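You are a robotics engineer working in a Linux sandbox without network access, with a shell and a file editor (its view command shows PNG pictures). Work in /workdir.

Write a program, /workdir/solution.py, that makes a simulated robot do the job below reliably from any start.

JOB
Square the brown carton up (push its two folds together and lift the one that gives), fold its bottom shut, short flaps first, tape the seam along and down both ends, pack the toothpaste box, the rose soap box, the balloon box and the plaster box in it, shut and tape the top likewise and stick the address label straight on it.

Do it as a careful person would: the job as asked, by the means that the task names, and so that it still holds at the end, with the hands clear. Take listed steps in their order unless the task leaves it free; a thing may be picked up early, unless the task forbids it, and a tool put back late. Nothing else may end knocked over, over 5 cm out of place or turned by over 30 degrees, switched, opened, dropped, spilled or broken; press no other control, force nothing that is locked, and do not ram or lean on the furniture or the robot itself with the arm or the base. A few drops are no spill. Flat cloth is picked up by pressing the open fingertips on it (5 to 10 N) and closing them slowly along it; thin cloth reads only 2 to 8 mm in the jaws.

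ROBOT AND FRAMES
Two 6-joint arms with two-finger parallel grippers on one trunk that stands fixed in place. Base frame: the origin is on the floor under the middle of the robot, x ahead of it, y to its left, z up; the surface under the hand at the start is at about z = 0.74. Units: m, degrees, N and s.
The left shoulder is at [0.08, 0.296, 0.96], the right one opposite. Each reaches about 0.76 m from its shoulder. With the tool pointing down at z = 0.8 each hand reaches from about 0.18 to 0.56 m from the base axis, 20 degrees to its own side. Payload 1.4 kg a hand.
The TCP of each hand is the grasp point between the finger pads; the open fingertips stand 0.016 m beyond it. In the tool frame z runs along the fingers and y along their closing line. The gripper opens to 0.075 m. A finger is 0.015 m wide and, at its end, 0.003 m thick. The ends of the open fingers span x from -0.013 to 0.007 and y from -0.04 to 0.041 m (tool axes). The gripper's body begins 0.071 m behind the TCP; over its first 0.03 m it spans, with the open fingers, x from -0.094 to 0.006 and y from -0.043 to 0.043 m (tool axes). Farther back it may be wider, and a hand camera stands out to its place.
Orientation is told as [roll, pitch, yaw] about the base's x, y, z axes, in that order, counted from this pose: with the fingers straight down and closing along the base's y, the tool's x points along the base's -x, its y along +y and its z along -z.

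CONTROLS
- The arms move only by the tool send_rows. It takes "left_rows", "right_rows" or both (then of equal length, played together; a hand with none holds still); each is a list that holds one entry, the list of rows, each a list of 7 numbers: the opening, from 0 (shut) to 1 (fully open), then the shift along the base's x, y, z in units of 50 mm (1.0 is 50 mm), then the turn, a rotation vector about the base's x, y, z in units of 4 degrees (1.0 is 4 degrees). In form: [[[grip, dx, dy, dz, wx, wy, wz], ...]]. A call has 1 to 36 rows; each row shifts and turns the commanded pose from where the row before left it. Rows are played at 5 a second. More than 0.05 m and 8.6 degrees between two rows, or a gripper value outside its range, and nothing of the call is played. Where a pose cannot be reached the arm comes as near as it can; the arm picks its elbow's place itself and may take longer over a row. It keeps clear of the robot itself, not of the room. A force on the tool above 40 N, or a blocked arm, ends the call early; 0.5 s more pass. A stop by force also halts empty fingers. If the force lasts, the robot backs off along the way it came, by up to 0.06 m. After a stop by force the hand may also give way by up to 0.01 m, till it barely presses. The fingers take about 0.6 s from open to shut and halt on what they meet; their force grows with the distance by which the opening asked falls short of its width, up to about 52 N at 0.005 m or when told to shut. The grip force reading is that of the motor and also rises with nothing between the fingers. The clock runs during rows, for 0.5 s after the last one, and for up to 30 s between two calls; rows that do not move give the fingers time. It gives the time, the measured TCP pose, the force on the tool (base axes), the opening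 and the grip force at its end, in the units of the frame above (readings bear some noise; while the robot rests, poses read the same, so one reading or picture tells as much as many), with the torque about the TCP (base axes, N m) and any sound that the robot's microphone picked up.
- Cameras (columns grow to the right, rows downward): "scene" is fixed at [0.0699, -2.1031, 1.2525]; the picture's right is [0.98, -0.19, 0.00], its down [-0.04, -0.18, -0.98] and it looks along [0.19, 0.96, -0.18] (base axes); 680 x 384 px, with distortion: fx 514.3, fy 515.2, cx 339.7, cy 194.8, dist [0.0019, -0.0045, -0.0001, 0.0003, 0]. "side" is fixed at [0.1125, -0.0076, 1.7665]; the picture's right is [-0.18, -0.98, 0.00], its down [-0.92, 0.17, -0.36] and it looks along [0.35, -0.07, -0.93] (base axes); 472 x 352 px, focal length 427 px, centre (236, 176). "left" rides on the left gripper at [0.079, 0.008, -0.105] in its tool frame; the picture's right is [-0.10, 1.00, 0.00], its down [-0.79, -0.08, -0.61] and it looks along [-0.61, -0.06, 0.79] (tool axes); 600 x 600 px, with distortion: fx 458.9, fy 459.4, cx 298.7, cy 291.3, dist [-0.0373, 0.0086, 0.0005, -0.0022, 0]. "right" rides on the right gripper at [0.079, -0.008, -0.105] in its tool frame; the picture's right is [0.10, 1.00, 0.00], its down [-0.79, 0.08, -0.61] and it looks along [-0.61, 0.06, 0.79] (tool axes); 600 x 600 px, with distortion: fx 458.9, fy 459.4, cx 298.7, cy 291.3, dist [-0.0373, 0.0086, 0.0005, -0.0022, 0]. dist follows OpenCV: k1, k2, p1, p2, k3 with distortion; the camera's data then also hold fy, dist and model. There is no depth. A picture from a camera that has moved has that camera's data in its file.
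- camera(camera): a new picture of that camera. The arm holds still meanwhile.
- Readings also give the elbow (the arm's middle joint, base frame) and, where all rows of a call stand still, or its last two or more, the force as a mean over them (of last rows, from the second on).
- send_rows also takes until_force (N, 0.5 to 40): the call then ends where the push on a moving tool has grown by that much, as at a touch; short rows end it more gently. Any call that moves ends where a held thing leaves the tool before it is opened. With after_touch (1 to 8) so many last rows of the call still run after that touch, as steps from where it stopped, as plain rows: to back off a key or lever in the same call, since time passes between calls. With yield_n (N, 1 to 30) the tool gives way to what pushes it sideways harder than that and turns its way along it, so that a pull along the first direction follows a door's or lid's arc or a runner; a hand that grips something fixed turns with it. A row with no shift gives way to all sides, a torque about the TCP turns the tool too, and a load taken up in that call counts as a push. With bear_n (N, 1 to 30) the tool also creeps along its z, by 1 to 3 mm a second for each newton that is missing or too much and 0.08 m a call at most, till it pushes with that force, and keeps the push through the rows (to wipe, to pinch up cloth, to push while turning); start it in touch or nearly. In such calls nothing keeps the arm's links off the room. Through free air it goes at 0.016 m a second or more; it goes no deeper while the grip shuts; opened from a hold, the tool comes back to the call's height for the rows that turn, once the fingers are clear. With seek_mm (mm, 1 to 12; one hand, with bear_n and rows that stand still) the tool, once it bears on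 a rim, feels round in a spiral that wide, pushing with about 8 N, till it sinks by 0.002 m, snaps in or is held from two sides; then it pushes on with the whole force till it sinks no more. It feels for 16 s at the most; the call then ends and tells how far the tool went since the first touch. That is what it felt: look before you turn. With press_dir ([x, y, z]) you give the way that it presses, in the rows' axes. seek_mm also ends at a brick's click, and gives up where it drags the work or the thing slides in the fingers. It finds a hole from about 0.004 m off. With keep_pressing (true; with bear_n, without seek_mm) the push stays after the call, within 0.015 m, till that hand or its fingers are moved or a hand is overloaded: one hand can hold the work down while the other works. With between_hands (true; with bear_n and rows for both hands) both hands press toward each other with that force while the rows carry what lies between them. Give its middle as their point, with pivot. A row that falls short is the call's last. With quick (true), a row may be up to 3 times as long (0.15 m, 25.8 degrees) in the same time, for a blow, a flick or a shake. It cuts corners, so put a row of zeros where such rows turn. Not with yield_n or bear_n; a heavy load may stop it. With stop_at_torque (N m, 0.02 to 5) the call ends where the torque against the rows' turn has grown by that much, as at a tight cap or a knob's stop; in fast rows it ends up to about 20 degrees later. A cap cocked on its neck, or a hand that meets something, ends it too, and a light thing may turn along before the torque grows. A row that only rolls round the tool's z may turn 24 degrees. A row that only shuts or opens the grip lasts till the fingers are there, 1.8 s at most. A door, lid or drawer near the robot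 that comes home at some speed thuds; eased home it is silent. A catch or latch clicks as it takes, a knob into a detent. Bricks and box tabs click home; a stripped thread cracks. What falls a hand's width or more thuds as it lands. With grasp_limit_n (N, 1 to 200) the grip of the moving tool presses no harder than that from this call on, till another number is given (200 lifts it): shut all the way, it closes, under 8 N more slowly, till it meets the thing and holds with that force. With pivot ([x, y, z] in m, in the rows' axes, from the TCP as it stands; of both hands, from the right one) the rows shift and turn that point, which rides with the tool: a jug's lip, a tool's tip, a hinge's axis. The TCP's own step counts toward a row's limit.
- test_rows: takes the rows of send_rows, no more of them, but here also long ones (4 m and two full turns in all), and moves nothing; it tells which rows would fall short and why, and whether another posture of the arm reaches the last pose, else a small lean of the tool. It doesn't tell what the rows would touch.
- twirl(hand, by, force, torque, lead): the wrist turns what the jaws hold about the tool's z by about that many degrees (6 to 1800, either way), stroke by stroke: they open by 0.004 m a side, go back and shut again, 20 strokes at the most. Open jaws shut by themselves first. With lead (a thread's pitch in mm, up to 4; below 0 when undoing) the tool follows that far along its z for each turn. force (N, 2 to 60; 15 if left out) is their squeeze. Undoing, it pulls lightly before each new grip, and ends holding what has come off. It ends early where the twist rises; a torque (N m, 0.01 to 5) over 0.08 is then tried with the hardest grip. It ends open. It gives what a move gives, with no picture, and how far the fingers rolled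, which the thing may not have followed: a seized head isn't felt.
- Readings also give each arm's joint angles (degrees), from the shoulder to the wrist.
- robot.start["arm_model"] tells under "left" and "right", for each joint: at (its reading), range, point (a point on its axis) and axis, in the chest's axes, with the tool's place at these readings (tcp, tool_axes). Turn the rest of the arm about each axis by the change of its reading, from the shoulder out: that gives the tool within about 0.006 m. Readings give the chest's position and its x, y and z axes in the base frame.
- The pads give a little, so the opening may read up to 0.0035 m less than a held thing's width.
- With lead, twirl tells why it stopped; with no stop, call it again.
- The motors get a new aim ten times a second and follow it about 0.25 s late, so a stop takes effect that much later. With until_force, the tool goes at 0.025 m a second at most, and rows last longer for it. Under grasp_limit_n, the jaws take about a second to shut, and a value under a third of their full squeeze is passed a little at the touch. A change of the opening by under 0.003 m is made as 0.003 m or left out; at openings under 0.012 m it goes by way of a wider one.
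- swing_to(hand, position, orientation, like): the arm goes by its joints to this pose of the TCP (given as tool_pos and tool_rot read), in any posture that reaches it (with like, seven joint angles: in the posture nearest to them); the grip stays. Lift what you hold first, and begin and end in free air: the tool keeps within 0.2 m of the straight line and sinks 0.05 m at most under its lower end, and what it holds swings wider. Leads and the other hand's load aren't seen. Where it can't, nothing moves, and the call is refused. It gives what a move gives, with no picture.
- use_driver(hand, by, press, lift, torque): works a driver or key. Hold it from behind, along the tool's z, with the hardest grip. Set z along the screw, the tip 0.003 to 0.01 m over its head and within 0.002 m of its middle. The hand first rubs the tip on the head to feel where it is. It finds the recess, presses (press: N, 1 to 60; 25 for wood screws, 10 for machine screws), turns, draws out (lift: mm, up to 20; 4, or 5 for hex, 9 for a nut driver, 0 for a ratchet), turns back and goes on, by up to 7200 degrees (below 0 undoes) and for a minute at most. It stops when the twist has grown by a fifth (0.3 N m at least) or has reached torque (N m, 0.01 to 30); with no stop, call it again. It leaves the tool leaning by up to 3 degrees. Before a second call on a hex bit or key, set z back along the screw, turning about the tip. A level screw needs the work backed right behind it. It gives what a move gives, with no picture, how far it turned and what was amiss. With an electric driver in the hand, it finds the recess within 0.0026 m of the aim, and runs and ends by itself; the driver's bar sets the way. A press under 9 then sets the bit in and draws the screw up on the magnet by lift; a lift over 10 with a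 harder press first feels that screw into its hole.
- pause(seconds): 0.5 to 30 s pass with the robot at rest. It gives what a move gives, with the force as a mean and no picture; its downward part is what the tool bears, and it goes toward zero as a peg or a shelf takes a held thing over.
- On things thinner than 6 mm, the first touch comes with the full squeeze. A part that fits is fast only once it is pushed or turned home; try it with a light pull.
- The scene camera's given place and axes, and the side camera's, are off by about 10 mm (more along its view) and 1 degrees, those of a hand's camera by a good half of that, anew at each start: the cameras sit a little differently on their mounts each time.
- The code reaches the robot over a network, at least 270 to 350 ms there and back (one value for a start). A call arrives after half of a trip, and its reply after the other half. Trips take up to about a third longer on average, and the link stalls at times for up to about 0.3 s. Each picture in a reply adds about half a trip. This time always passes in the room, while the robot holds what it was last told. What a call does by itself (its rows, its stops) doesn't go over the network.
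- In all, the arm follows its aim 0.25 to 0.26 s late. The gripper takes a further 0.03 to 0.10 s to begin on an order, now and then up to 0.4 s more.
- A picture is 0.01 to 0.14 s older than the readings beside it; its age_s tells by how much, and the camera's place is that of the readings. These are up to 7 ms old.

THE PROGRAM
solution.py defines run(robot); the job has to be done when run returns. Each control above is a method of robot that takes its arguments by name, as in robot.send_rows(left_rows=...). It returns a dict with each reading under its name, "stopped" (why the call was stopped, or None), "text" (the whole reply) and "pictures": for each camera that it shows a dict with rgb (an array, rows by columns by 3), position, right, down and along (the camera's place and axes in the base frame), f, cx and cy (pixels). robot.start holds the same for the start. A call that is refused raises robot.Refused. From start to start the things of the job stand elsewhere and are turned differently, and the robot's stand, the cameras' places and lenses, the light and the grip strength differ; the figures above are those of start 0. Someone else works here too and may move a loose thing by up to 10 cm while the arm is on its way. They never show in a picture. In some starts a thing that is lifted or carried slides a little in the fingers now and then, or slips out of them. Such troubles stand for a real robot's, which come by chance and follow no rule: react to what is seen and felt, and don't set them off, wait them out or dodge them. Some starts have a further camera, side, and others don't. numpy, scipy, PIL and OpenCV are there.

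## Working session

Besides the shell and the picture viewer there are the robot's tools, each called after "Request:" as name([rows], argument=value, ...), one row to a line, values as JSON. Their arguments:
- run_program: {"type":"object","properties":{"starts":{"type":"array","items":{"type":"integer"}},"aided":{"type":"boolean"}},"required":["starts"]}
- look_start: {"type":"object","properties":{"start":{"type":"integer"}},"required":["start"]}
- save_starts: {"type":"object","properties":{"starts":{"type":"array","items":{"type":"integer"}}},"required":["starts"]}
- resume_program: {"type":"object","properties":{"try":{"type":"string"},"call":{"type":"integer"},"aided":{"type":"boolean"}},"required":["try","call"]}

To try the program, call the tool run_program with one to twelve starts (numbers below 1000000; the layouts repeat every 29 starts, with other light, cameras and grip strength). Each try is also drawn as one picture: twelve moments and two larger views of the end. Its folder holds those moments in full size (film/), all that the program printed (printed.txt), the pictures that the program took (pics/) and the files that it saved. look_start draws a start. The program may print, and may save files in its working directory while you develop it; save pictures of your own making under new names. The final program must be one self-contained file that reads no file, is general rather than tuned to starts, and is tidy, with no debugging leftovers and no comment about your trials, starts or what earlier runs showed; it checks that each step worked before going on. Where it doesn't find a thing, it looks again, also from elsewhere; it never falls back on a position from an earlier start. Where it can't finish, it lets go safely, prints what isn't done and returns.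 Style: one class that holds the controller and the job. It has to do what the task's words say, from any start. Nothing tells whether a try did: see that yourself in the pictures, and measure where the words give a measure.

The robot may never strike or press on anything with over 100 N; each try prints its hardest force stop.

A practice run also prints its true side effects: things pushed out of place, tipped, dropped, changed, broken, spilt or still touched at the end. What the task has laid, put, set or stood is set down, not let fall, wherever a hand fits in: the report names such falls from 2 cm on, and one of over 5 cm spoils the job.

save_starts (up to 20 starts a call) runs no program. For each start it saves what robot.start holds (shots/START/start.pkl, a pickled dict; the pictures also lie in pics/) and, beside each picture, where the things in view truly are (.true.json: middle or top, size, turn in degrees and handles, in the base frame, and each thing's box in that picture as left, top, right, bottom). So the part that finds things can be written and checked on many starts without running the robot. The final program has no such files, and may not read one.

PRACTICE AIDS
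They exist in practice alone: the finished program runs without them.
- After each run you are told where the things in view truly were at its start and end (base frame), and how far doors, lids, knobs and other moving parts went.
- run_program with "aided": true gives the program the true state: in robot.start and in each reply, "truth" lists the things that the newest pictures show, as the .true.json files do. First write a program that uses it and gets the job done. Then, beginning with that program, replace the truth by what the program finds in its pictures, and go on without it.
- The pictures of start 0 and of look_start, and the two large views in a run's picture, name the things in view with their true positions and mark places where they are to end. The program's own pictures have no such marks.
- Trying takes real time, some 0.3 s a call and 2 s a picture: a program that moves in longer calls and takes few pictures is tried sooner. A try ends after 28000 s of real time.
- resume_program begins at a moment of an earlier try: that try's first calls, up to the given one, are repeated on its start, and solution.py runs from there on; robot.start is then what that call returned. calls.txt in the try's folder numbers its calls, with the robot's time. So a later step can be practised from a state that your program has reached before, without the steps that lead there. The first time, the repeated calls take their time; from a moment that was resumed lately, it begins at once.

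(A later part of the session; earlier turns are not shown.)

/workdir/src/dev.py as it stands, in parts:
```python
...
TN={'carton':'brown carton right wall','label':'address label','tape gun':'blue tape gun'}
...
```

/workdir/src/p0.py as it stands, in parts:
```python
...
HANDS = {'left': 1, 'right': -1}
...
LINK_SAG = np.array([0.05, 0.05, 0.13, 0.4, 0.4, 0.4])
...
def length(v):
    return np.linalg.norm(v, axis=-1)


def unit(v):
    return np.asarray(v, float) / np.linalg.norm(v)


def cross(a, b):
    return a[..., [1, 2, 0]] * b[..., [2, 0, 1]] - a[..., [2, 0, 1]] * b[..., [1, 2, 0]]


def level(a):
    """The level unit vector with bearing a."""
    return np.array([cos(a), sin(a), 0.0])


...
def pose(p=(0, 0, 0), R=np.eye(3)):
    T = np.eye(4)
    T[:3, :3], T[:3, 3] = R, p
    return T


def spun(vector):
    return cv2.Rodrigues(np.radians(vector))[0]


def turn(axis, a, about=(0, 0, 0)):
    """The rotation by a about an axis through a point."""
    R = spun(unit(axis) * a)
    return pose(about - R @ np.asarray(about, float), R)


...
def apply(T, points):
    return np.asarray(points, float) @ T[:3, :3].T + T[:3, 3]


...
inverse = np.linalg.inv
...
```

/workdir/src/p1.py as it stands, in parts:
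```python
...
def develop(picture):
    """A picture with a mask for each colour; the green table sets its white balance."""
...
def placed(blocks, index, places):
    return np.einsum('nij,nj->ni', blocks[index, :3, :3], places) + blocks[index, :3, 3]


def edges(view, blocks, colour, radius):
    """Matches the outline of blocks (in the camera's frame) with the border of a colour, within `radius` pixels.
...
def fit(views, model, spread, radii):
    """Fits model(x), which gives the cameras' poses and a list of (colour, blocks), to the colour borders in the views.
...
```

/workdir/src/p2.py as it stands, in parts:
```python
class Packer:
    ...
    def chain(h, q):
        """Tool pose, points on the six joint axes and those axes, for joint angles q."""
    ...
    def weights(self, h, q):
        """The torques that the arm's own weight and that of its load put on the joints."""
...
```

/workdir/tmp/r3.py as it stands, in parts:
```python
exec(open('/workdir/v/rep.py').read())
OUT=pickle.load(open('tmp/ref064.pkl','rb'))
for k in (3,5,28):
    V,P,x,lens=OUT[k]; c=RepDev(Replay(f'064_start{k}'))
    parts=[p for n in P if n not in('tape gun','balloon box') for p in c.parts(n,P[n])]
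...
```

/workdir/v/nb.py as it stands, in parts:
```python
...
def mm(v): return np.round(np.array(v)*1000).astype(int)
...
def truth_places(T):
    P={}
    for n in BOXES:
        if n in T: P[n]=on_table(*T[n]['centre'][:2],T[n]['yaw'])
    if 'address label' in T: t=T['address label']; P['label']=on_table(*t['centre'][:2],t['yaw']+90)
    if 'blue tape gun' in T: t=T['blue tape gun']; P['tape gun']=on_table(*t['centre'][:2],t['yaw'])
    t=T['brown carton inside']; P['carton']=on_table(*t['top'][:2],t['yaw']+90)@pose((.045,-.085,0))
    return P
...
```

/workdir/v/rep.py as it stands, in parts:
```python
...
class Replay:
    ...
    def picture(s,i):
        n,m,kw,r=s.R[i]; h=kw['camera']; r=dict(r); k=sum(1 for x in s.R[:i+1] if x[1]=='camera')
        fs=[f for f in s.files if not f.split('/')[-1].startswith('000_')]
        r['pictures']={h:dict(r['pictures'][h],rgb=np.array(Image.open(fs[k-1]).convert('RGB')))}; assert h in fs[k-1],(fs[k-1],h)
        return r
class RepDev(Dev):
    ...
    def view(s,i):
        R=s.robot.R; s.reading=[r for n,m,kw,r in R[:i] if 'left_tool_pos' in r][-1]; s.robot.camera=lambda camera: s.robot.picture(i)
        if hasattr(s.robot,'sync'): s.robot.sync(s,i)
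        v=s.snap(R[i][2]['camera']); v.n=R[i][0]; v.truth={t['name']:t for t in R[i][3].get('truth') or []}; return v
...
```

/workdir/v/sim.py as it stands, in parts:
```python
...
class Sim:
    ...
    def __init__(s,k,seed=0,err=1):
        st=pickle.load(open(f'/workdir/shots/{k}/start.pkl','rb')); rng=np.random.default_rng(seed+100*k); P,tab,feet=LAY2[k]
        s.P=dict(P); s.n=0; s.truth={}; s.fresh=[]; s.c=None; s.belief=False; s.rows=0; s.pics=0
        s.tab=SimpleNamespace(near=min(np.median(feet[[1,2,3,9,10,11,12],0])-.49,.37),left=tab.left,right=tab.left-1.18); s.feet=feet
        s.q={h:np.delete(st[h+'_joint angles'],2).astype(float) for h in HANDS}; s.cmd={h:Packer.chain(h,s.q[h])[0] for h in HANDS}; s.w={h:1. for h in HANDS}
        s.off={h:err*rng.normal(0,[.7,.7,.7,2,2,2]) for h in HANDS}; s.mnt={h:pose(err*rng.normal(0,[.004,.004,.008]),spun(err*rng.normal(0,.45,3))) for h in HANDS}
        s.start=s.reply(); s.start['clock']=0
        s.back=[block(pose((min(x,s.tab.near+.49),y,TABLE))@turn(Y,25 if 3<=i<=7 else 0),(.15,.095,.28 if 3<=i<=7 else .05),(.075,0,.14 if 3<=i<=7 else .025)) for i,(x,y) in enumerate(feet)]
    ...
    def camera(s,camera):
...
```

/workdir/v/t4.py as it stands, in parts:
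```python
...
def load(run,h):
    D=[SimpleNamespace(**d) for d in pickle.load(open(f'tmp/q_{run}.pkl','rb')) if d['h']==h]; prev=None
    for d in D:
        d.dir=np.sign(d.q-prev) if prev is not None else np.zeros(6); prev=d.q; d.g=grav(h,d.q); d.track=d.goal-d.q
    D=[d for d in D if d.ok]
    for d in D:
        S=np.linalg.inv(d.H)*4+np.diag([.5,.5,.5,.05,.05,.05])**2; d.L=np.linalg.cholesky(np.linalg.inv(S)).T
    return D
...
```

```bash
cd /workdir && cat > tmp/r4.py <<'EOF'
exec(open('/workdir/v/rep.py').read())
OUT=pickle.load(open('tmp/ref064.pkl','rb')); D={}
def per_view(v,parts):
    y,d,n=fit([v],lambda y:([v.camera@pose(y[:3],spun(y[3:]))],parts),[.015]*3+[2]*3,(25,15,8,6,4,3,3))
    K=v.camera@pose(y[:3],spun(y[3:])); ms=[(B,edges(v,inverse(K)@B,col,3)) for col,B in parts]
    def res(K): 
        P=[(apply(inverse(K),placed(B,m[0],m[1])),m[2]) for B,m in ms if len(m[0])]; return np.concatenate([v.f[0]*(p*nn).sum(1)/length(p) for p,nn in P])
    if n<40: return None
    r=res(K); w=1/np.sqrt(1+(r/.7)**2); J=np.array([(res(K@pose(1e-5*e[:3],spun(.01*e[3:])))-r)/.01*w for e in np.eye(6)]).T
    return K,J.T@J/9,n,np.median(np.abs(r))
for k in (3,5,28):
    V,P,x,lens=OUT[k]; c=RepDev(Replay(f'064_start{k}')); R=c.robot.R
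    for n in P:
        ps={tuple(mm(v.truth[TN.get(n,n)]['centre'][:2])) for v in V if TN.get(n,n) in v.truth}
        if len(ps)>1: print(k,n,ps)
    parts=[p for n in P if n not in('tape gun',) for p in c.parts(n,P[n])]; D[k]=[]
    for i,v in enumerate(V):
        f=per_view(v,parts); j=[j for j,x in enumerate(R) if x[0]==v.n][0]; rd=[r for n,m,kw,r in R[:j] if 'left_tool_pos' in r][-1]
        age=R[j][3]['pictures'][v.hand].get('age_s')
        if f: D[k].append(SimpleNamespace(i=i,h=v.hand,q=np.delete(rd[v.hand+'_joint angles'],2),K=f[0],H=f[1],n=f[2],med=f[3],M=lens[v.hand].mount,given=develop(c.robot.picture(j)['pictures'][v.hand]).camera))
pickle.dump(D,open('tmp/q064.pkl','wb'))
EOF
python3 tmp/r4.py
cat > tmp/r5.py <<'EOF'
exec(open('/workdir/v/nb.py').read())
D=pickle.load(open('tmp/q064.pkl','rb')); c=Packer(FakeRobot)
def delta(p): return pose(np.asarray(p[:3])/1000,spun(np.asarray(p[3:6],float)))
def undelta(T): return np.r_[T[:3,3]*1000,Rotation.from_matrix(T[:3,:3]).as_rotvec(degrees=True)]
def fitm(V,h,terms,show=False):
    names=[]; pri=[]
    for t,(n,s) in terms.items(): names.append((t,len(pri),n)); pri+=list(np.broadcast_to(s,n))
    pri=np.array(pri,float)
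    def err(x,d):
        g={t:x[i:i+n] for t,i,n in names}; z=np.zeros(6)
        dq=g['off']+(LINK_SAG+g.get('sag',z))*d.g+g.get('gsign',z)*np.tanh(d.g/.03)+g.get('dir',z)*d.dir+g.get('gain',z)*(d.q-[10,10,110,45,80,0])/57
        B=pose((.06,.3*HANDS[h],.96)); return undelta(inverse(d.K)@B@delta(g.get('base',z))@inverse(B)@c.chain(h,d.q+dq)[0]@d.M@delta(g['mount']))
    f=least_squares(lambda x: np.r_[np.concatenate([d.L@err(x,d) for d in V]),x/pri],np.zeros(len(pri)),loss='soft_l1',f_scale=2)
    print(f"  {'+'.join(list(terms)[2:]):12s} cost {f.cost:.0f}",*[f.x[i:i+n].round(1) for t,i,n in names])
    if show:
        for d in V: print('      ',d.i,d.q.round(),(d.L@err(f.x,d)).round(1),err(f.x,d).round(1),mm(d.given[:3,3]-(c.chain(h,d.q)[0]@d.M)[:3,3]))
B0={'off':(6,[.8,.8,.8,2.5,2.5,2.5]),'mount':(6,[4,4,8,.5,.5,.5])}
OPT={'sag':(6,[1,.1,.2,1,1,1]),'gsign':(6,.5),'dir':(6,.5),'gain':(6,1),'base':(6,[5,5,5,1,1,1])}
if __name__=='__main__':
  for k in D:
    for h in HANDS:
        V=[d for d in D[k] if d.h==h]; prev=None
        for d in V:
            d.g=c.weights(h,d.q)[0]; d.dir=np.sign(d.q-prev) if prev is not None else np.zeros(6); prev=d.q
            d.L=np.linalg.cholesky(inverse(inverse(d.H+1e-6*np.eye(6))+np.diag([.5,.5,.5,.05,.05,.05])**2)).T
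        print(k,h,len(V)); fitm(V,h,B0,k==3)
        for t in OPT: fitm(V,h,dict(B0,**{t:OPT[t]}))
EOF
python3 tmp/r5.py
```

```text
3 left 13
               cost 66 [-0.3 -0.5 -0.3 -0.4  0.   1.4] [-1.5 -0.8 -7.   0.3  0.1  0. ]
       1 [ 20.  -0. 139. -25.  60. -95.] [ 1.1 -4.5 -1.1  1.4  0.3 -0.3] [-0.1 -2.4 -4.   0.2  0.1 -0.2] [0 0 0]
       3 [ 45.  -6. 140.  20. 130. -76.] [ 0.6  1.4 -1.5 -1.3  0.4 -2. ] [-0.2 -7.3 -1.7 -1.4  0.2 -0.7] [ 0  0 -1]
       5 [ 40. -10. 105.  65.  80.  10.] [-0.7 -0.1 -0.  -1.8  0.3 -3.8] [ 0.4  2.3 -0.1  0.2  0.  -0.6] [ 0  0 -1]
       7 [ 15.  50.  49.  65.  45. -45.] [-0.6  1.4 -0.7 -0.2  0.3 -1.4] [ 2.9  0.6 -0.8  0.  -0.1 -0.6] [ 0  0 -1]
       9 [  30.   30.   79.   76.  135. -100.] [-0.6  0.7 -0.3 -0.4 -1.7  1.6] [ 4.9 -4.   1.8 -0.7 -0.8  0.4] [ 0  0 -1]
       11 [-30.  -0. 119.  76.  55. -70.] [ 0.3 -1.7  1.6  0.2  0.7 -2.2] [-0.8  2.4 -0.7  0.4  0.2 -0.5] [ 0  0 -1]
       13 [-30.  -0. 119.  45.  55.  65.] [ 1.6 -0.7  0.6  0.7  0.6  0.3] [-3.3  3.2  2.8  0.7  0.8  0.2] [ 0  0 -1]
       15 [-73. -13. 130.  61.  50.  90.] [ 0.   1.5  1.6  0.1 -0.4  0.2] [ 3.1  0.   2.1 -0.  -0.4  0.1] [ 0  1 -1]
       16 [-65.  30. 124.  54.  21.  75.] [-1.4  2.4  2.2 -2.2  0.4  0.6] [-1.  -0.3  0.4 -0.2 -0.   0.3] [ 0  0 -1]
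       18 [-39. -33. 135.  69.  53.  49.] [ 2.1 -1.2  0.8  1.1 -0.1  1.4] [ 1.7  2.2  3.1  0.5 -0.1  0.3] [ 0  0 -1]
       19 [-43.  38. 121.  69.  21.  49.] [-4.4  3.   0.7 -0.2 -2.7 -2.3] [-2.5 -0.3 -2.9 -0.4 -0.1 -0.5] [ 0 -1  0]
       21 [ 42. -37. 146.  46.  94.  50.] [-0.6 -1.5  0.1  1.2  1.8 -0.9] [-3.6  1.7 -1.6  0.4  0.4 -0.1] [ 0  0 -1]
       23 [ -8.  15.  75.  77.  69. 104.] [ 1.3 -1.4 -1.4  1.   0.2  0.5] [-1.6  3.   0.8  0.6  0.3  0.1] [ 0  0 -1]
  sag          cost 52 [-0.3 -0.5  0.5 -0.4  0.1  1.3] [-1.8 -0.9 -6.8  0.3  0.1  0.1] [ 0.   0.  -0.2  0.2 -0.5  0.9]
  gsign        cost 56 [-0.3 -0.5 -0.2 -0.5  0.1  1.4] [-1.8 -1.1 -7.4  0.2  0.1  0.1] [-0.   0.1 -0.1 -0.1 -0.1  0.4]
  dir          cost 52 [-0.3 -0.6 -0.1 -0.5 -0.1  1.3] [-1.8 -1.3 -7.   0.2  0.2  0.1] [-0.1  0.  -0.1 -0.  -0.1 -0.2]
  gain         cost 51 [-0.2 -0.6 -0.3 -0.3  0.1  1.4] [-1.8 -1.  -6.1  0.3  0.2  0.1] [ 0.1  0.5  0.2 -0.1  0.2  0. ]
  base         cost 23 [ 0.   0.   0.1 -1.   0.1  1.6] [-1.2 -0.6 -5.3  0.3  0.   0. ] [-1.8  1.5  0.3  0.1 -0.9 -0. ]
3 right 12
               cost 148 [ 1.  -1.2  1.2 -3.8  1.7  2.9] [ -0.9  11.7 -10.2  -0.5  -0.    0.1]
       0 [ 20.  -0. 139. -24.  60. -95.] [12.3  2.9 -1.6 -0.5  1.1  1.9] [ 2.4 -1.  -3.9 -0.4  0.6  0.7] [0 0 0]
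       2 [ 45.  -5. 139.  19. 130. -76.] [ 2.1 -2.4 -0.8 -0.5  1.2 -0.3] [ 0.1 -1.4 -0.9 -0.   0.2 -0.2] [-1 -1  1]
       4 [ 40. -11. 106.  65.  80.  10.] [-10.3   1.7   1.3  -0.7  -0.2  -1. ] [-6.1 -2.3  3.  -0.3 -0.2 -0.2] [-1  1  1]
       6 [ 15.  50.  48.  66.  45. -45.] [-4.8  1.2 -2.2  0.5  0.2  2. ] [-8.9  5.5 -0.3  0.7  0.4  0.7] [-1  0  0]
       8 [  30.   31.   78.   76.  134. -100.] [-7.5 -1.1 -4.7  0.   0.1 -0.6] [-6.6  1.4 -7.2  0.3  0.1 -0.2] [0 0 1]
       10 [-30.  -0. 120.  75.  55. -71.] [-0.5  1.7  2.2  0.9  3.7  4.2] [-5.9  3.7  4.2  0.4  0.6  0.8] [-1  0  1]
       12 [-30.  -1. 120.  45.  55.  65.] [ 1.3 -2.   1.6  0.3 -0.4 -0.2] [ 3.4 -1.1  1.9  0.1 -0.4 -0.1] [0 1 1]
       14 [-51. -36. 141.  72.  53.  38.] [ 1.7 -1.3  4.4 -0.8 -1.1  0.3] [ 5.9 -2.1  4.7 -0.  -0.7  0.1] [0 1 2]
       17 [-34. -36. 116.  73.  63. 109.] [-1.7 -2.1  1.5 -0.3 -0.2 -0.2] [ 1.9 -4.   4.3 -0.2 -0.5 -0.1] [0 0 2]
       20 [-60.  -4. 113.  75.  53.  75.] [-0.9 -6.8 -0.1  0.1 -0.3 -0.2] [ 7.7 -4.2  2.2  0.2 -1.2 -0.1] [0 0 1]
       22 [-20. -16. 124.  48.  66. 111.] [ 0.1  0.   1.9 -0.  -0.3 -0. ] [ 4.1  0.2  3.   0.1 -0.6 -0. ] [0 1 2]
       24 [18. 13. 98. 56. 78. 85.] [ 4.2  6.1  0.1 -0.9  0.6 -0.9] [ 6.2  3.  -1.1 -0.2 -0.5 -0.3] [0 1 1]
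  sag          cost 111 [ 0.7 -3.1  0.3 -3.2  1.3  2.7] [-0.5 11.  -6.  -0.2 -0.1  0. ] [-0.   0.1  0.3 -0.4  1.6  0.4]
  gsign        cost 139 [ 0.9 -1.8  0.8 -3.3  1.5  2.9] [-1.1  9.2 -9.2 -0.6 -0.   0.1] [-0.   0.2  0.3  0.   0.3  0.3]
  dir          cost 142 [ 0.9 -1.5  1.3 -3.7  1.6  2.9] [-0.6 11.1 -9.4 -0.6 -0.   0.1] [-0.1  0.1 -0.  -0.  -0.2  0.1]
  gain         cost 86 [ 0.7 -2.8  2.2 -3.6  1.4  2.6] [-1.3 11.3 -5.5 -0.2 -0.   0.1] [ 0.5  0.7 -0.1  0.3 -0.4 -0.1]
  base         cost 21 [ 0.1 -0.5 -0.5 -3.3  1.3  2.4] [-0.6  7.1 -3.3 -0.3 -0.2  0. ] [-12.8   0.6   1.5  -0.    0.1   0.2]
5 left 9
               cost 44 [ 0.2 -0.9  0.4 -1.7  1.3  3.4] [ 8.6  5.6  4.   0.9 -0.4 -0.9]
  sag          cost 42 [ 0.2 -1.   0.  -1.7  1.3  3.3] [ 8.5  5.4  3.9  1.  -0.4 -0.9] [-0.   0.   0.1 -0.2  0.4  0.7]
  gsign        cost 41 [ 0.2 -0.7  0.2 -1.8  1.3  3.4] [ 8.5  4.6  3.4  0.8 -0.4 -0.9] [-0.   0.   0.1 -0.   0.   0.4]
  dir          cost 31 [ 0.3 -1.   0.3 -1.6  1.4  3.4] [ 8.1  5.   3.9  0.9 -0.4 -0.9] [ 0.1 -0.1 -0.1 -0.1 -0.  -0.3]
  gain         cost 38 [ 0.3 -1.   0.9 -2.3  1.3  3.4] [ 8.   5.9  2.7  0.9 -0.4 -0.8] [ 0.1  0.  -0.1  0.3  0.2 -0. ]
  base         cost 27 [ 0.1 -0.1 -0.5 -1.5  1.4  3.5] [ 7.8  3.6  6.   0.8 -0.3 -0.8] [-5.2  0.6 -2.8  0.1 -0.7 -0.2]
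5 right 8
               cost 29 [ 0.6 -0.4 -0.2 -1.4  1.4 -1.8] [  6.1   2.6 -17.4   0.5   0.1  -0.2]
  sag          cost 27 [ 0.6 -0.1  0.  -1.6  1.5 -1.7] [  6.1   3.5 -18.    0.5   0.1  -0.2] [ 0.  -0.  -0.  -0.2 -0.4  1.1]
  gsign        cost 20 [ 0.5 -0.2 -0.3 -1.1  1.4 -1.8] [  7.1   1.  -16.1   0.3   0.1  -0.2] [ 0.  -0.1 -0.1 -0.   0.1  0.5]
  dir          cost 17 [ 0.5 -0.8  0.1 -1.5  1.5 -1.8] [  5.2   2.6 -15.1   0.6   0.3  -0.1] [-0.1  0.  -0.   0.1 -0.3  0. ]
  gain         cost 26 [ 0.6 -0.2 -0.2 -1.5  1.4 -1.8] [  6.1   3.4 -17.5   0.6   0.1  -0.2] [-0.2  0.1  0.1  0.1  0.   0. ]
  base         cost 13 [ 0.2  0.1  0.1 -1.8  1.5 -1.9] [  4.8   3.7 -16.7   0.7   0.2  -0.1] [-2.7  1.8 -1.6  0.2 -0.8  0.2]
28 left 10
               cost 84 [-0.8 -0.2 -0.9 -0.  -2.2 -3. ] [ 3.8 -3.3  1.2 -0.1  0.1  0.1]
  sag          cost 70 [-0.8 -0.3  0.9 -0.4 -2.2 -3.1] [ 4.  -2.7  1.1 -0.2  0.2  0.1] [ 0.   0.  -0.4  0.3 -0.8 -0.3]
  gsign        cost 78 [-0.8 -0.1 -0.4 -0.5 -2.1 -3. ] [ 3.8 -2.2  0.8 -0.1  0.2  0.1] [ 0.  -0.1 -0.2 -0.  -0.2 -0.1]
  dir          cost 54 [-0.7 -0.2 -0.3 -0.7 -2.2 -3. ] [ 4.9 -2.7  0.4 -0.2  0.1  0. ] [ 0.1  0.1 -0.   0.2  0.3 -0.4]
  gain         cost 64 [-0.7 -0.1 -0.6 -0.5 -2.2 -3.1] [ 3.8 -2.6  0.8 -0.2  0.1  0.1] [-0.1  0.5  0.4  0.1  0.4  0.1]
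  base         cost 46 [-0.2  0.4 -0.  -1.1 -2.3 -2.8] [ 4.1 -3.   3.1 -0.1  0.1  0. ] [-1.4  1.5 -0.7  0.2 -1.1  0.3]
28 right 7
               cost 41 [-1.3  0.3 -1.   1.9 -2.  -1.7] [-0.  -0.1 12.5  0.2 -0.3 -0.3]
  sag          cost 35 [-1.2  0.6 -1.3  2.1 -1.9 -1.6] [ 0.4 -1.5 12.3  0.1 -0.3 -0.3] [-0.  -0.  -0.   0.4 -0.  -0.1]
  gsign        cost 39 [-1.2  0.2 -0.8  1.9 -1.8 -1.7] [-0.4 -0.5 13.   0.1 -0.2 -0.2] [-0.   0.1 -0.3  0.1 -0.1  0.1]
  dir          cost 34 [-1.1  0.7 -1.4  1.8 -1.7 -1.4] [ 1.4 -1.2 10.5 -0.1 -0.3 -0.3] [-0.2 -0.3 -0.1 -0.1 -0.1  0.1]
  gain         cost 31 [-1.1  0.8 -1.7  2.3 -2.1 -1.5] [ 1.2 -1.2 10.8  0.3 -0.4 -0.5] [-0.3 -0.2 -0.  -0.3  0.   0. ]
  base         cost 14 [-0.3 -0.4 -0.4  1.9 -2.  -1.3] [ 1.4 -1.5  9.6  0.  -0.2 -0.3] [ 6.1  0.8 -1.5 -0.4 -0.2 -0.5]
```

```bash
cd /workdir && cat > tmp/r6.py <<'EOF'
exec(open('tmp/r5.py').read().split("if __name__")[0])
def prep(V,h):
    prev=None
    for d in V:
        d.g=c.weights(h,d.q)[0]; d.dir=np.sign(d.q-prev) if prev is not None else np.zeros(6); prev=d.q
        d.L=np.linalg.cholesky(inverse(inverse(d.H+1e-6*np.eye(6))+np.diag([.5,.5,.5,.05,.05,.05])**2)).T
    return V
def old(k,h):
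    V=[]
    for i,d in enumerate(pickle.load(open(f'tmp/q_062_start{k}.pkl','rb'))):
        if d['h']==h and d['ok']:
            K=d['tool']@delta(d['p'])@d['M']; A=np.array([(undelta(inverse(K)@d['tool']@delta(d['p']+1e-3*e)@d['M']))/1e-3 for e in np.eye(6)]).T; Ai=inverse(A)
            V.append(SimpleNamespace(i=100+i,h=h,q=d['q'],K=K,H=Ai.T@d['H']@Ai/9,M=d['M'],given=d['tool']@d['M']))
    return prep(V,h)
if __name__=='__main__':
  for k in (3,0,8):
    for h in HANDS:
        V=old(k,h); print(k,h,len(V),np.ptp([d.q for d in V],axis=0).round()); fitm(V,h,B0); fitm(V,h,dict(B0,base=OPT['base']))
        if k==3: V=V+prep([d for d in D[3] if d.h==h],h); print('  both'); fitm(V,h,B0); fitm(V,h,dict(B0,base=OPT['base'])); fitm(V,h,dict(B0,**{t:OPT[t] for t in ('base','dir','gsign','sag')}))
EOF
python3 tmp/r6.py; python3 - <<'EOF'
import pickle,numpy as np
np.set_printoptions(suppress=True,precision=4,linewidth=170)
for k in (0,3,5,8,28):
    s=pickle.load(open(f'/workdir/shots/{k}/start.pkl','rb')); print(k,s['chest position'] if 'chest position' in s else [x for x in s if 'chest' in x],np.array(s['chest axes']).ravel(), [np.array(s['arm_model'][h]['joints'][0]['point']) if 'joints' in s['arm_model'][h] else s['arm_model'][h].keys() for h in ('left','right')])
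EOF
```

```text
3 left 10 [ 60.  53.  64.  46.  88. 200.]
               cost 39 [-0.1 -0.6  0.1 -0.9  0.1  1.5] [-1.9  1.3 -7.3  0.3  0.1  0.1]
  base         cost 32 [-0.1 -0.4  0.7 -1.5 -0.   1.5] [-2.4  1.5 -6.8  0.4  0.2  0.2] [-0.6 -0.6  2.4  0.2 -0.4  0.1]
  both
               cost 117 [-0.2 -0.5 -0.3 -0.4  0.1  1.5] [-1.8 -0.1 -7.   0.3  0.1  0.1]
  base         cost 65 [-0.  -0.1  0.2 -1.   0.1  1.6] [-1.9  0.1 -6.2  0.3  0.1  0.1] [-0.9  0.8  0.4  0.1 -0.7  0. ]
  base+dir+gsign+sag cost 50 [-0.   0.1  0.2 -0.9 -0.   1.6] [-1.9 -0.9 -5.3  0.3  0.1  0. ] [-1.2  1.2  0.9  0.1 -0.8  0. ] [-0.1  0.1  0.   0.  -0.1 -0. ] [-0.  -0.   0.1  0.1  0.1  0. ] [ 0.  -0.  -0.1  0.2  0.2  0.2]
3 right 3 [ 40.  23.  14.  22.  37. 122.]
               cost 12 [ 0.7 -2.4  1.3 -3.4  1.3  2.8] [ 2.1  3.5 -6.1 -0.3 -0.2 -0.1]
  base         cost 8 [ 0.2 -0.7  0.4 -3.7  1.3  2.6] [-0.   6.2 -4.8 -0.1 -0.3 -0.1] [-8.7  0.7 -0.7  0.3 -0.6  0.3]
  both
               cost 184 [ 0.9 -1.7  2.2 -4.6  1.5  2.9] [  0.7  11.7 -11.   -0.5  -0.2   0. ]
  base         cost 33 [ 0.2 -0.6 -0.5 -3.3  1.2  2.4] [-0.5  7.2 -3.6 -0.3 -0.2  0. ] [-12.7   0.1   0.    0.   -0.    0.3]
  base+dir+gsign+sag cost 23 [ 0.1 -0.6 -0.4 -3.3  1.1  2.5] [-0.4  6.6 -4.1 -0.3 -0.3 -0.1] [-12.3   0.5   0.4  -0.    0.    0.2] [-0.1  0.   0.1  0.   0.  -0. ] [-0.   0.1 -0.2  0.1  0.1  0.2] [ 0.   0.   0.  -0.1  0.1  0. ]
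0 left 21 [ 78.  68.  69.  56. 113. 190.]
               cost 108 [ 1.5 -0.7 -0.2 -0.4  4.  -1.8] [-6.9  2.9  8.9 -0.4 -0.2  0.1]
  base         cost 72 [ 0.5 -0.5  0.  -0.4  4.  -1.9] [-6.2  3.2  7.1 -0.4 -0.2  0.1] [ 0.7 -3.9 -1.4  0.1 -0.4 -0.8]
0 right 12 [ 68.  54.  75.  59.  90. 183.]
               cost 41 [-0.4 -0.1 -0.3 -0.8 -1.   0.2] [  4.2   4.3 -12.6   0.4  -0.2  -0.3]
  base         cost 34 [-0.1  0.3 -0.6 -0.7 -1.   0.3] [  4.3   4.9 -11.7   0.4  -0.2  -0.3] [-1.1 -1.8 -2.6  0.1 -0.5 -0.2]
8 left 16 [ 59.  45.  86.  90. 123. 190.]
               cost 45 [ 0.3 -0.  -1.   0.5  0.9  3.7] [-3.4 -4.6  9.3 -0.6 -0.5 -0.4]
  base         cost 37 [ 0.2 -0.3 -0.7  0.5  0.8  3.8] [-3.2 -5.   8.9 -0.7 -0.5 -0.4] [ 2.5  1.1  0.6 -0.1  0.1 -0.2]
8 right 7 [ 68.  38.  62.  64.  85. 111.]
               cost 29 [-0.1 -0.4  0.1 -1.   0.5  1.6] [ 1.2  1.1 -0.2 -0.7 -0.2 -0.1]
  base         cost 22 [ 0.   0.4 -0.9 -0.7  0.5  1.8] [ 1.2  1.2  2.6 -0.7 -0.   0. ] [-4.3 -3.5 -2.2 -0.1 -0.5  0.1]
0 [0.0002, 0.0, 0.96] [1. 0. 0. 0. 1. 0. 0. 0. 1.] [dict_keys(['at', 'range', 'point', 'axis', 'slides', 'tcp', 'tool_axes']), dict_keys(['at', 'range', 'point', 'axis', 'slides', 'tcp', 'tool_axes'])]
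3 [-0.0002, -0.0, 0.9601] [ 1.     -0.0004  0.      0.0004  1.      0.      0.      0.      1.    ] [dict_keys(['at', 'range', 'point', 'axis', 'slides', 'tcp', 'tool_axes']), dict_keys(['at', 'range', 'point', 'axis', 'slides', 'tcp', 'tool_axes'])]
5 [0.0001, 0.0, 0.96] [ 1.     -0.0004  0.      0.0004  1.      0.      0.      0.      1.    ] [dict_keys(['at', 'range', 'point', 'axis', 'slides', 'tcp', 'tool_axes']), dict_keys(['at', 'range', 'point', 'axis', 'slides', 'tcp', 'tool_axes'])]
8 [-0.0001, -0.0002, 0.9601] [ 1.     -0.0004  0.      0.0004  1.      0.      0.      0.      1.    ] [dict_keys(['at', 'range', 'point', 'axis', 'slides', 'tcp', 'tool_axes']), dict_keys(['at', 'range', 'point', 'axis', 'slides', 'tcp', 'tool_axes'])]
28 [-0.0, 0.0, 0.96] [ 1.     -0.0004  0.      0.0004  1.      0.      0.      0.      1.    ] [dict_keys(['at', 'range', 'point', 'axis', 'slides', 'tcp', 'tool_axes']), dict_keys(['at', 'range', 'point', 'axis', 'slides', 'tcp', 'tool_axes'])]
```

```bash
cd /workdir && python3 - <<'EOF'
exec(open('v/nb.py').read())
np.set_printoptions(suppress=True,precision=4,linewidth=170)
for k in (3,5,28):
    s=pickle.load(open(f'/workdir/shots/{k}/start.pkl','rb'))
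    for h in HANDS:
        a=s['arm_model'][h]; q=np.delete(s[h+'_joint angles'],2); T,P,A=Packer.chain(h,q)
        pts=np.delete(np.array(a['point']),2,0)+(0,0,.96); ax=np.delete(np.array(a['axis']),2,0)
        print(k,h,'tcp',mm(np.array(a['tcp'])+(0,0,.96)-T[:3,3]),mm(s[h+'_tool_pos']-T[:3,3]),'axes',[mm(cross(p-p0,x)).tolist() for p,p0,x in zip(pts,P,A)],np.degrees(length(cross(ax,A))).round(1))
EOF
```

```text
3 left tcp [0 0 0] [0 0 0] axes [[0, 0, 0], [0, 0, 0], [0, 0, 0], [0, 0, 0], [0, 0, 0], [0, 0, 0]] [0. 0. 0. 0. 0. 0.]
3 right tcp [0 0 0] [0 0 0] axes [[0, 0, 0], [0, 0, 0], [0, 0, 0], [0, 0, 0], [0, 0, 0], [0, 0, 0]] [0.  0.  0.  0.  0.1 0. ]
5 left tcp [0 0 0] [0 0 0] axes [[0, 0, 0], [0, 0, 0], [0, 0, 0], [0, 0, 0], [0, 0, 0], [0, 0, 0]] [0.  0.  0.  0.  0.1 0.1]
5 right tcp [0 0 0] [0 0 0] axes [[0, 0, 0], [0, 0, 0], [0, 0, 0], [0, 0, 0], [0, 0, 0], [0, 0, 0]] [0.  0.  0.  0.  0.1 0. ]
28 left tcp [0 0 0] [0 0 0] axes [[0, 0, 0], [0, 0, 0], [0, 0, 0], [0, 0, 0], [0, 0, 0], [0, 0, 0]] [0.  0.  0.  0.  0.1 0. ]
28 right tcp [0 0 0] [0 0 0] axes [[0, 0, 0], [0, 0, 0], [0, 0, 0], [0, 0, 0], [0, 0, 0], [0, 0, 0]] [0.  0.  0.  0.  0.1 0.1]
```

```bash
cd /workdir && cat > tmp/r7.py <<'EOF'
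exec(open('tmp/r6.py').read().split("\nif __name__")[0])
SETS=[(k,h,(old(k,h) if k in(0,3,8) else [])+(prep([d for d in D[k] if d.h==h],h) if k in D else [])) for k in (3,5,28,0,8) for h in HANDS]
def true(h,d,g):
    z=np.zeros(6); q=d.q+g['off']+LINK_SAG*d.g*(1+g.get('sagk',z))+g.get('dir',z)*d.dir+g.get('gs',z)*np.tanh(d.g/.03)
    T,P,A=c.chain(h,q); out=level(-HANDS[h]*q[0]); up=unit(P[2]-P[1]); fo=unit(P[3]-P[2]); ah=unit(P[4]-P[3])
    sh=g.get('len',z[:4])@np.array([out,up,fo,ah])+g.get('lat',[0])[0]*A[1]; T=pose(sh/1000)@T
    T=turn(fo,g.get('froll',[0])[0],P[2])@T; T=turn(up,g.get('uroll',[0])[0],P[1])@T
    B=pose(P[0]); b=np.r_[g.get('bx',[0]),g.get('byz',[0,0]),g.get('br',[0]),g.get('bp',[0]),0]
    return B@delta(b)@inverse(B)@T@d.M@delta(g['mount'])
def fit2(V,h,terms):
    names=[]; pri=[]
    for t,(n,s) in terms.items(): names.append((t,len(pri),n)); pri+=list(np.broadcast_to(s,n))
    pri=np.array(pri,float); G=lambda x:{t:x[i:i+n] for t,i,n in names}
    F=lambda x: np.r_[np.concatenate([d.L@undelta(inverse(d.K)@true(h,d,G(x))) for d in V]),x/pri]
    x=np.zeros(len(pri)); J=np.array([(F(x+1e-3*e)-F(x))/1e-3 for e in np.eye(len(x))]).T
    for _ in range(4):
        r=F(x); w=(1+(r/2)**2)**-.25; w[-len(x):]=1; x=x-np.linalg.lstsq(J*w[:,None],r*w,rcond=None)[0]
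    r=F(x); cost=(4*(np.sqrt(1+(r[:-len(x)]/2)**2)-1)).sum()+.5*(r[-len(x):]**2).sum()+.5*np.linalg.slogdet((J*pri*w[:,None]).T@(J*pri*w[:,None]))[1]
    return cost,G(x)
O={'bx':(1,6),'byz':(2,3),'br':(1,.5),'bp':(1,.6),'len':(4,3),'lat':(1,3),'uroll':(1,.7),'froll':(1,.7),'sagk':(6,.5),'dir':(6,.12),'gs':(6,.15)}
for combo in [[],['bx'],['bx','bp']]+[['bx','bp',t] for t in list(O)[1:] if t!='bp']+[['len','lat','uroll','froll']]:
    R=[fit2(V,h,dict(B0,**{t:O[t] for t in combo})) for k,h,V in SETS]
    print('+'.join(combo).ljust(16),round(sum(r[0] for r in R)),[round(r[0]) for r in R],(np.array([r[1][combo[-1]] for r in R]).T.round(1) if O[combo[-1]][0]==1 else np.array([r[1][combo[-1]] for r in R]).mean(0)) if combo else '')
EOF
time python3 tmp/r7.py
```

```text
                 1046 [153, 219, 75, 59, 115, 70, 145, 73, 79, 58] 
bx               858 [146, 69, 69, 60, 113, 52, 144, 74, 75, 57] [[  2.  -12.6  -2.6  -0.8   2.3   8.4   1.9  -1.    2.5  -3.8]]
bx+bp            785 [113, 70, 64, 53, 89, 53, 137, 73, 77, 57] [[-0.7 -0.  -0.6 -0.7 -1.  -0.  -0.5 -0.4  0.1 -0.3]]
bx+bp+byz        764 [112, 73, 64, 51, 87, 53, 118, 73, 78, 56] [-0.11 -1.11]
bx+bp+br         782 [111, 72, 65, 51, 87, 49, 138, 74, 78, 58] [[ 0.2  0.   0.2  0.3  0.3 -0.4  0.1  0.1 -0.1 -0.2]]
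bx+bp+len        807 [116, 75, 67, 54, 91, 56, 139, 72, 81, 56] [ 0.59  0.11 -0.16  0.53]
bx+bp+lat        782 [115, 72, 65, 53, 91, 53, 125, 73, 78, 58] [[ 0.3  0.1 -0.8  1.3  0.1  1.5 -2.7 -1.5  0.6 -0.2]]
bx+bp+uroll      799 [114, 72, 65, 54, 91, 55, 138, 74, 78, 58] [[0.1 0.1 0.2 0.1 0.1 0.  0.1 0.  0.  0.1]]
bx+bp+froll      795 [115, 72, 66, 49, 88, 55, 138, 74, 79, 59] [[ 0.   0.   0.1  0.4  0.3  0.   0.1  0.1 -0.1 -0. ]]
bx+bp+sagk       788 [113, 72, 64, 53, 89, 53, 136, 74, 78, 57] [-0.   -0.08 -0.03  0.14  0.31  0.03]
bx+bp+dir        789 [112, 73, 64, 52, 86, 54, 134, 75, 81, 57] [-0.04 -0.02 -0.01  0.01 -0.02 -0.02]
bx+bp+gs         789 [114, 73, 65, 52, 90, 50, 139, 72, 79, 55] [ 0.   -0.   -0.01  0.05  0.1   0.06]
len+lat+uroll+froll 966 [152, 156, 75, 61, 106, 68, 125, 77, 85, 62] [[ 0.   0.1  0.3  0.3  0.3 -0.   0.4  0.1 -0.1 -0.2]]
real	0m16.738s
user	0m16.773s
sys	0m0.055s
```

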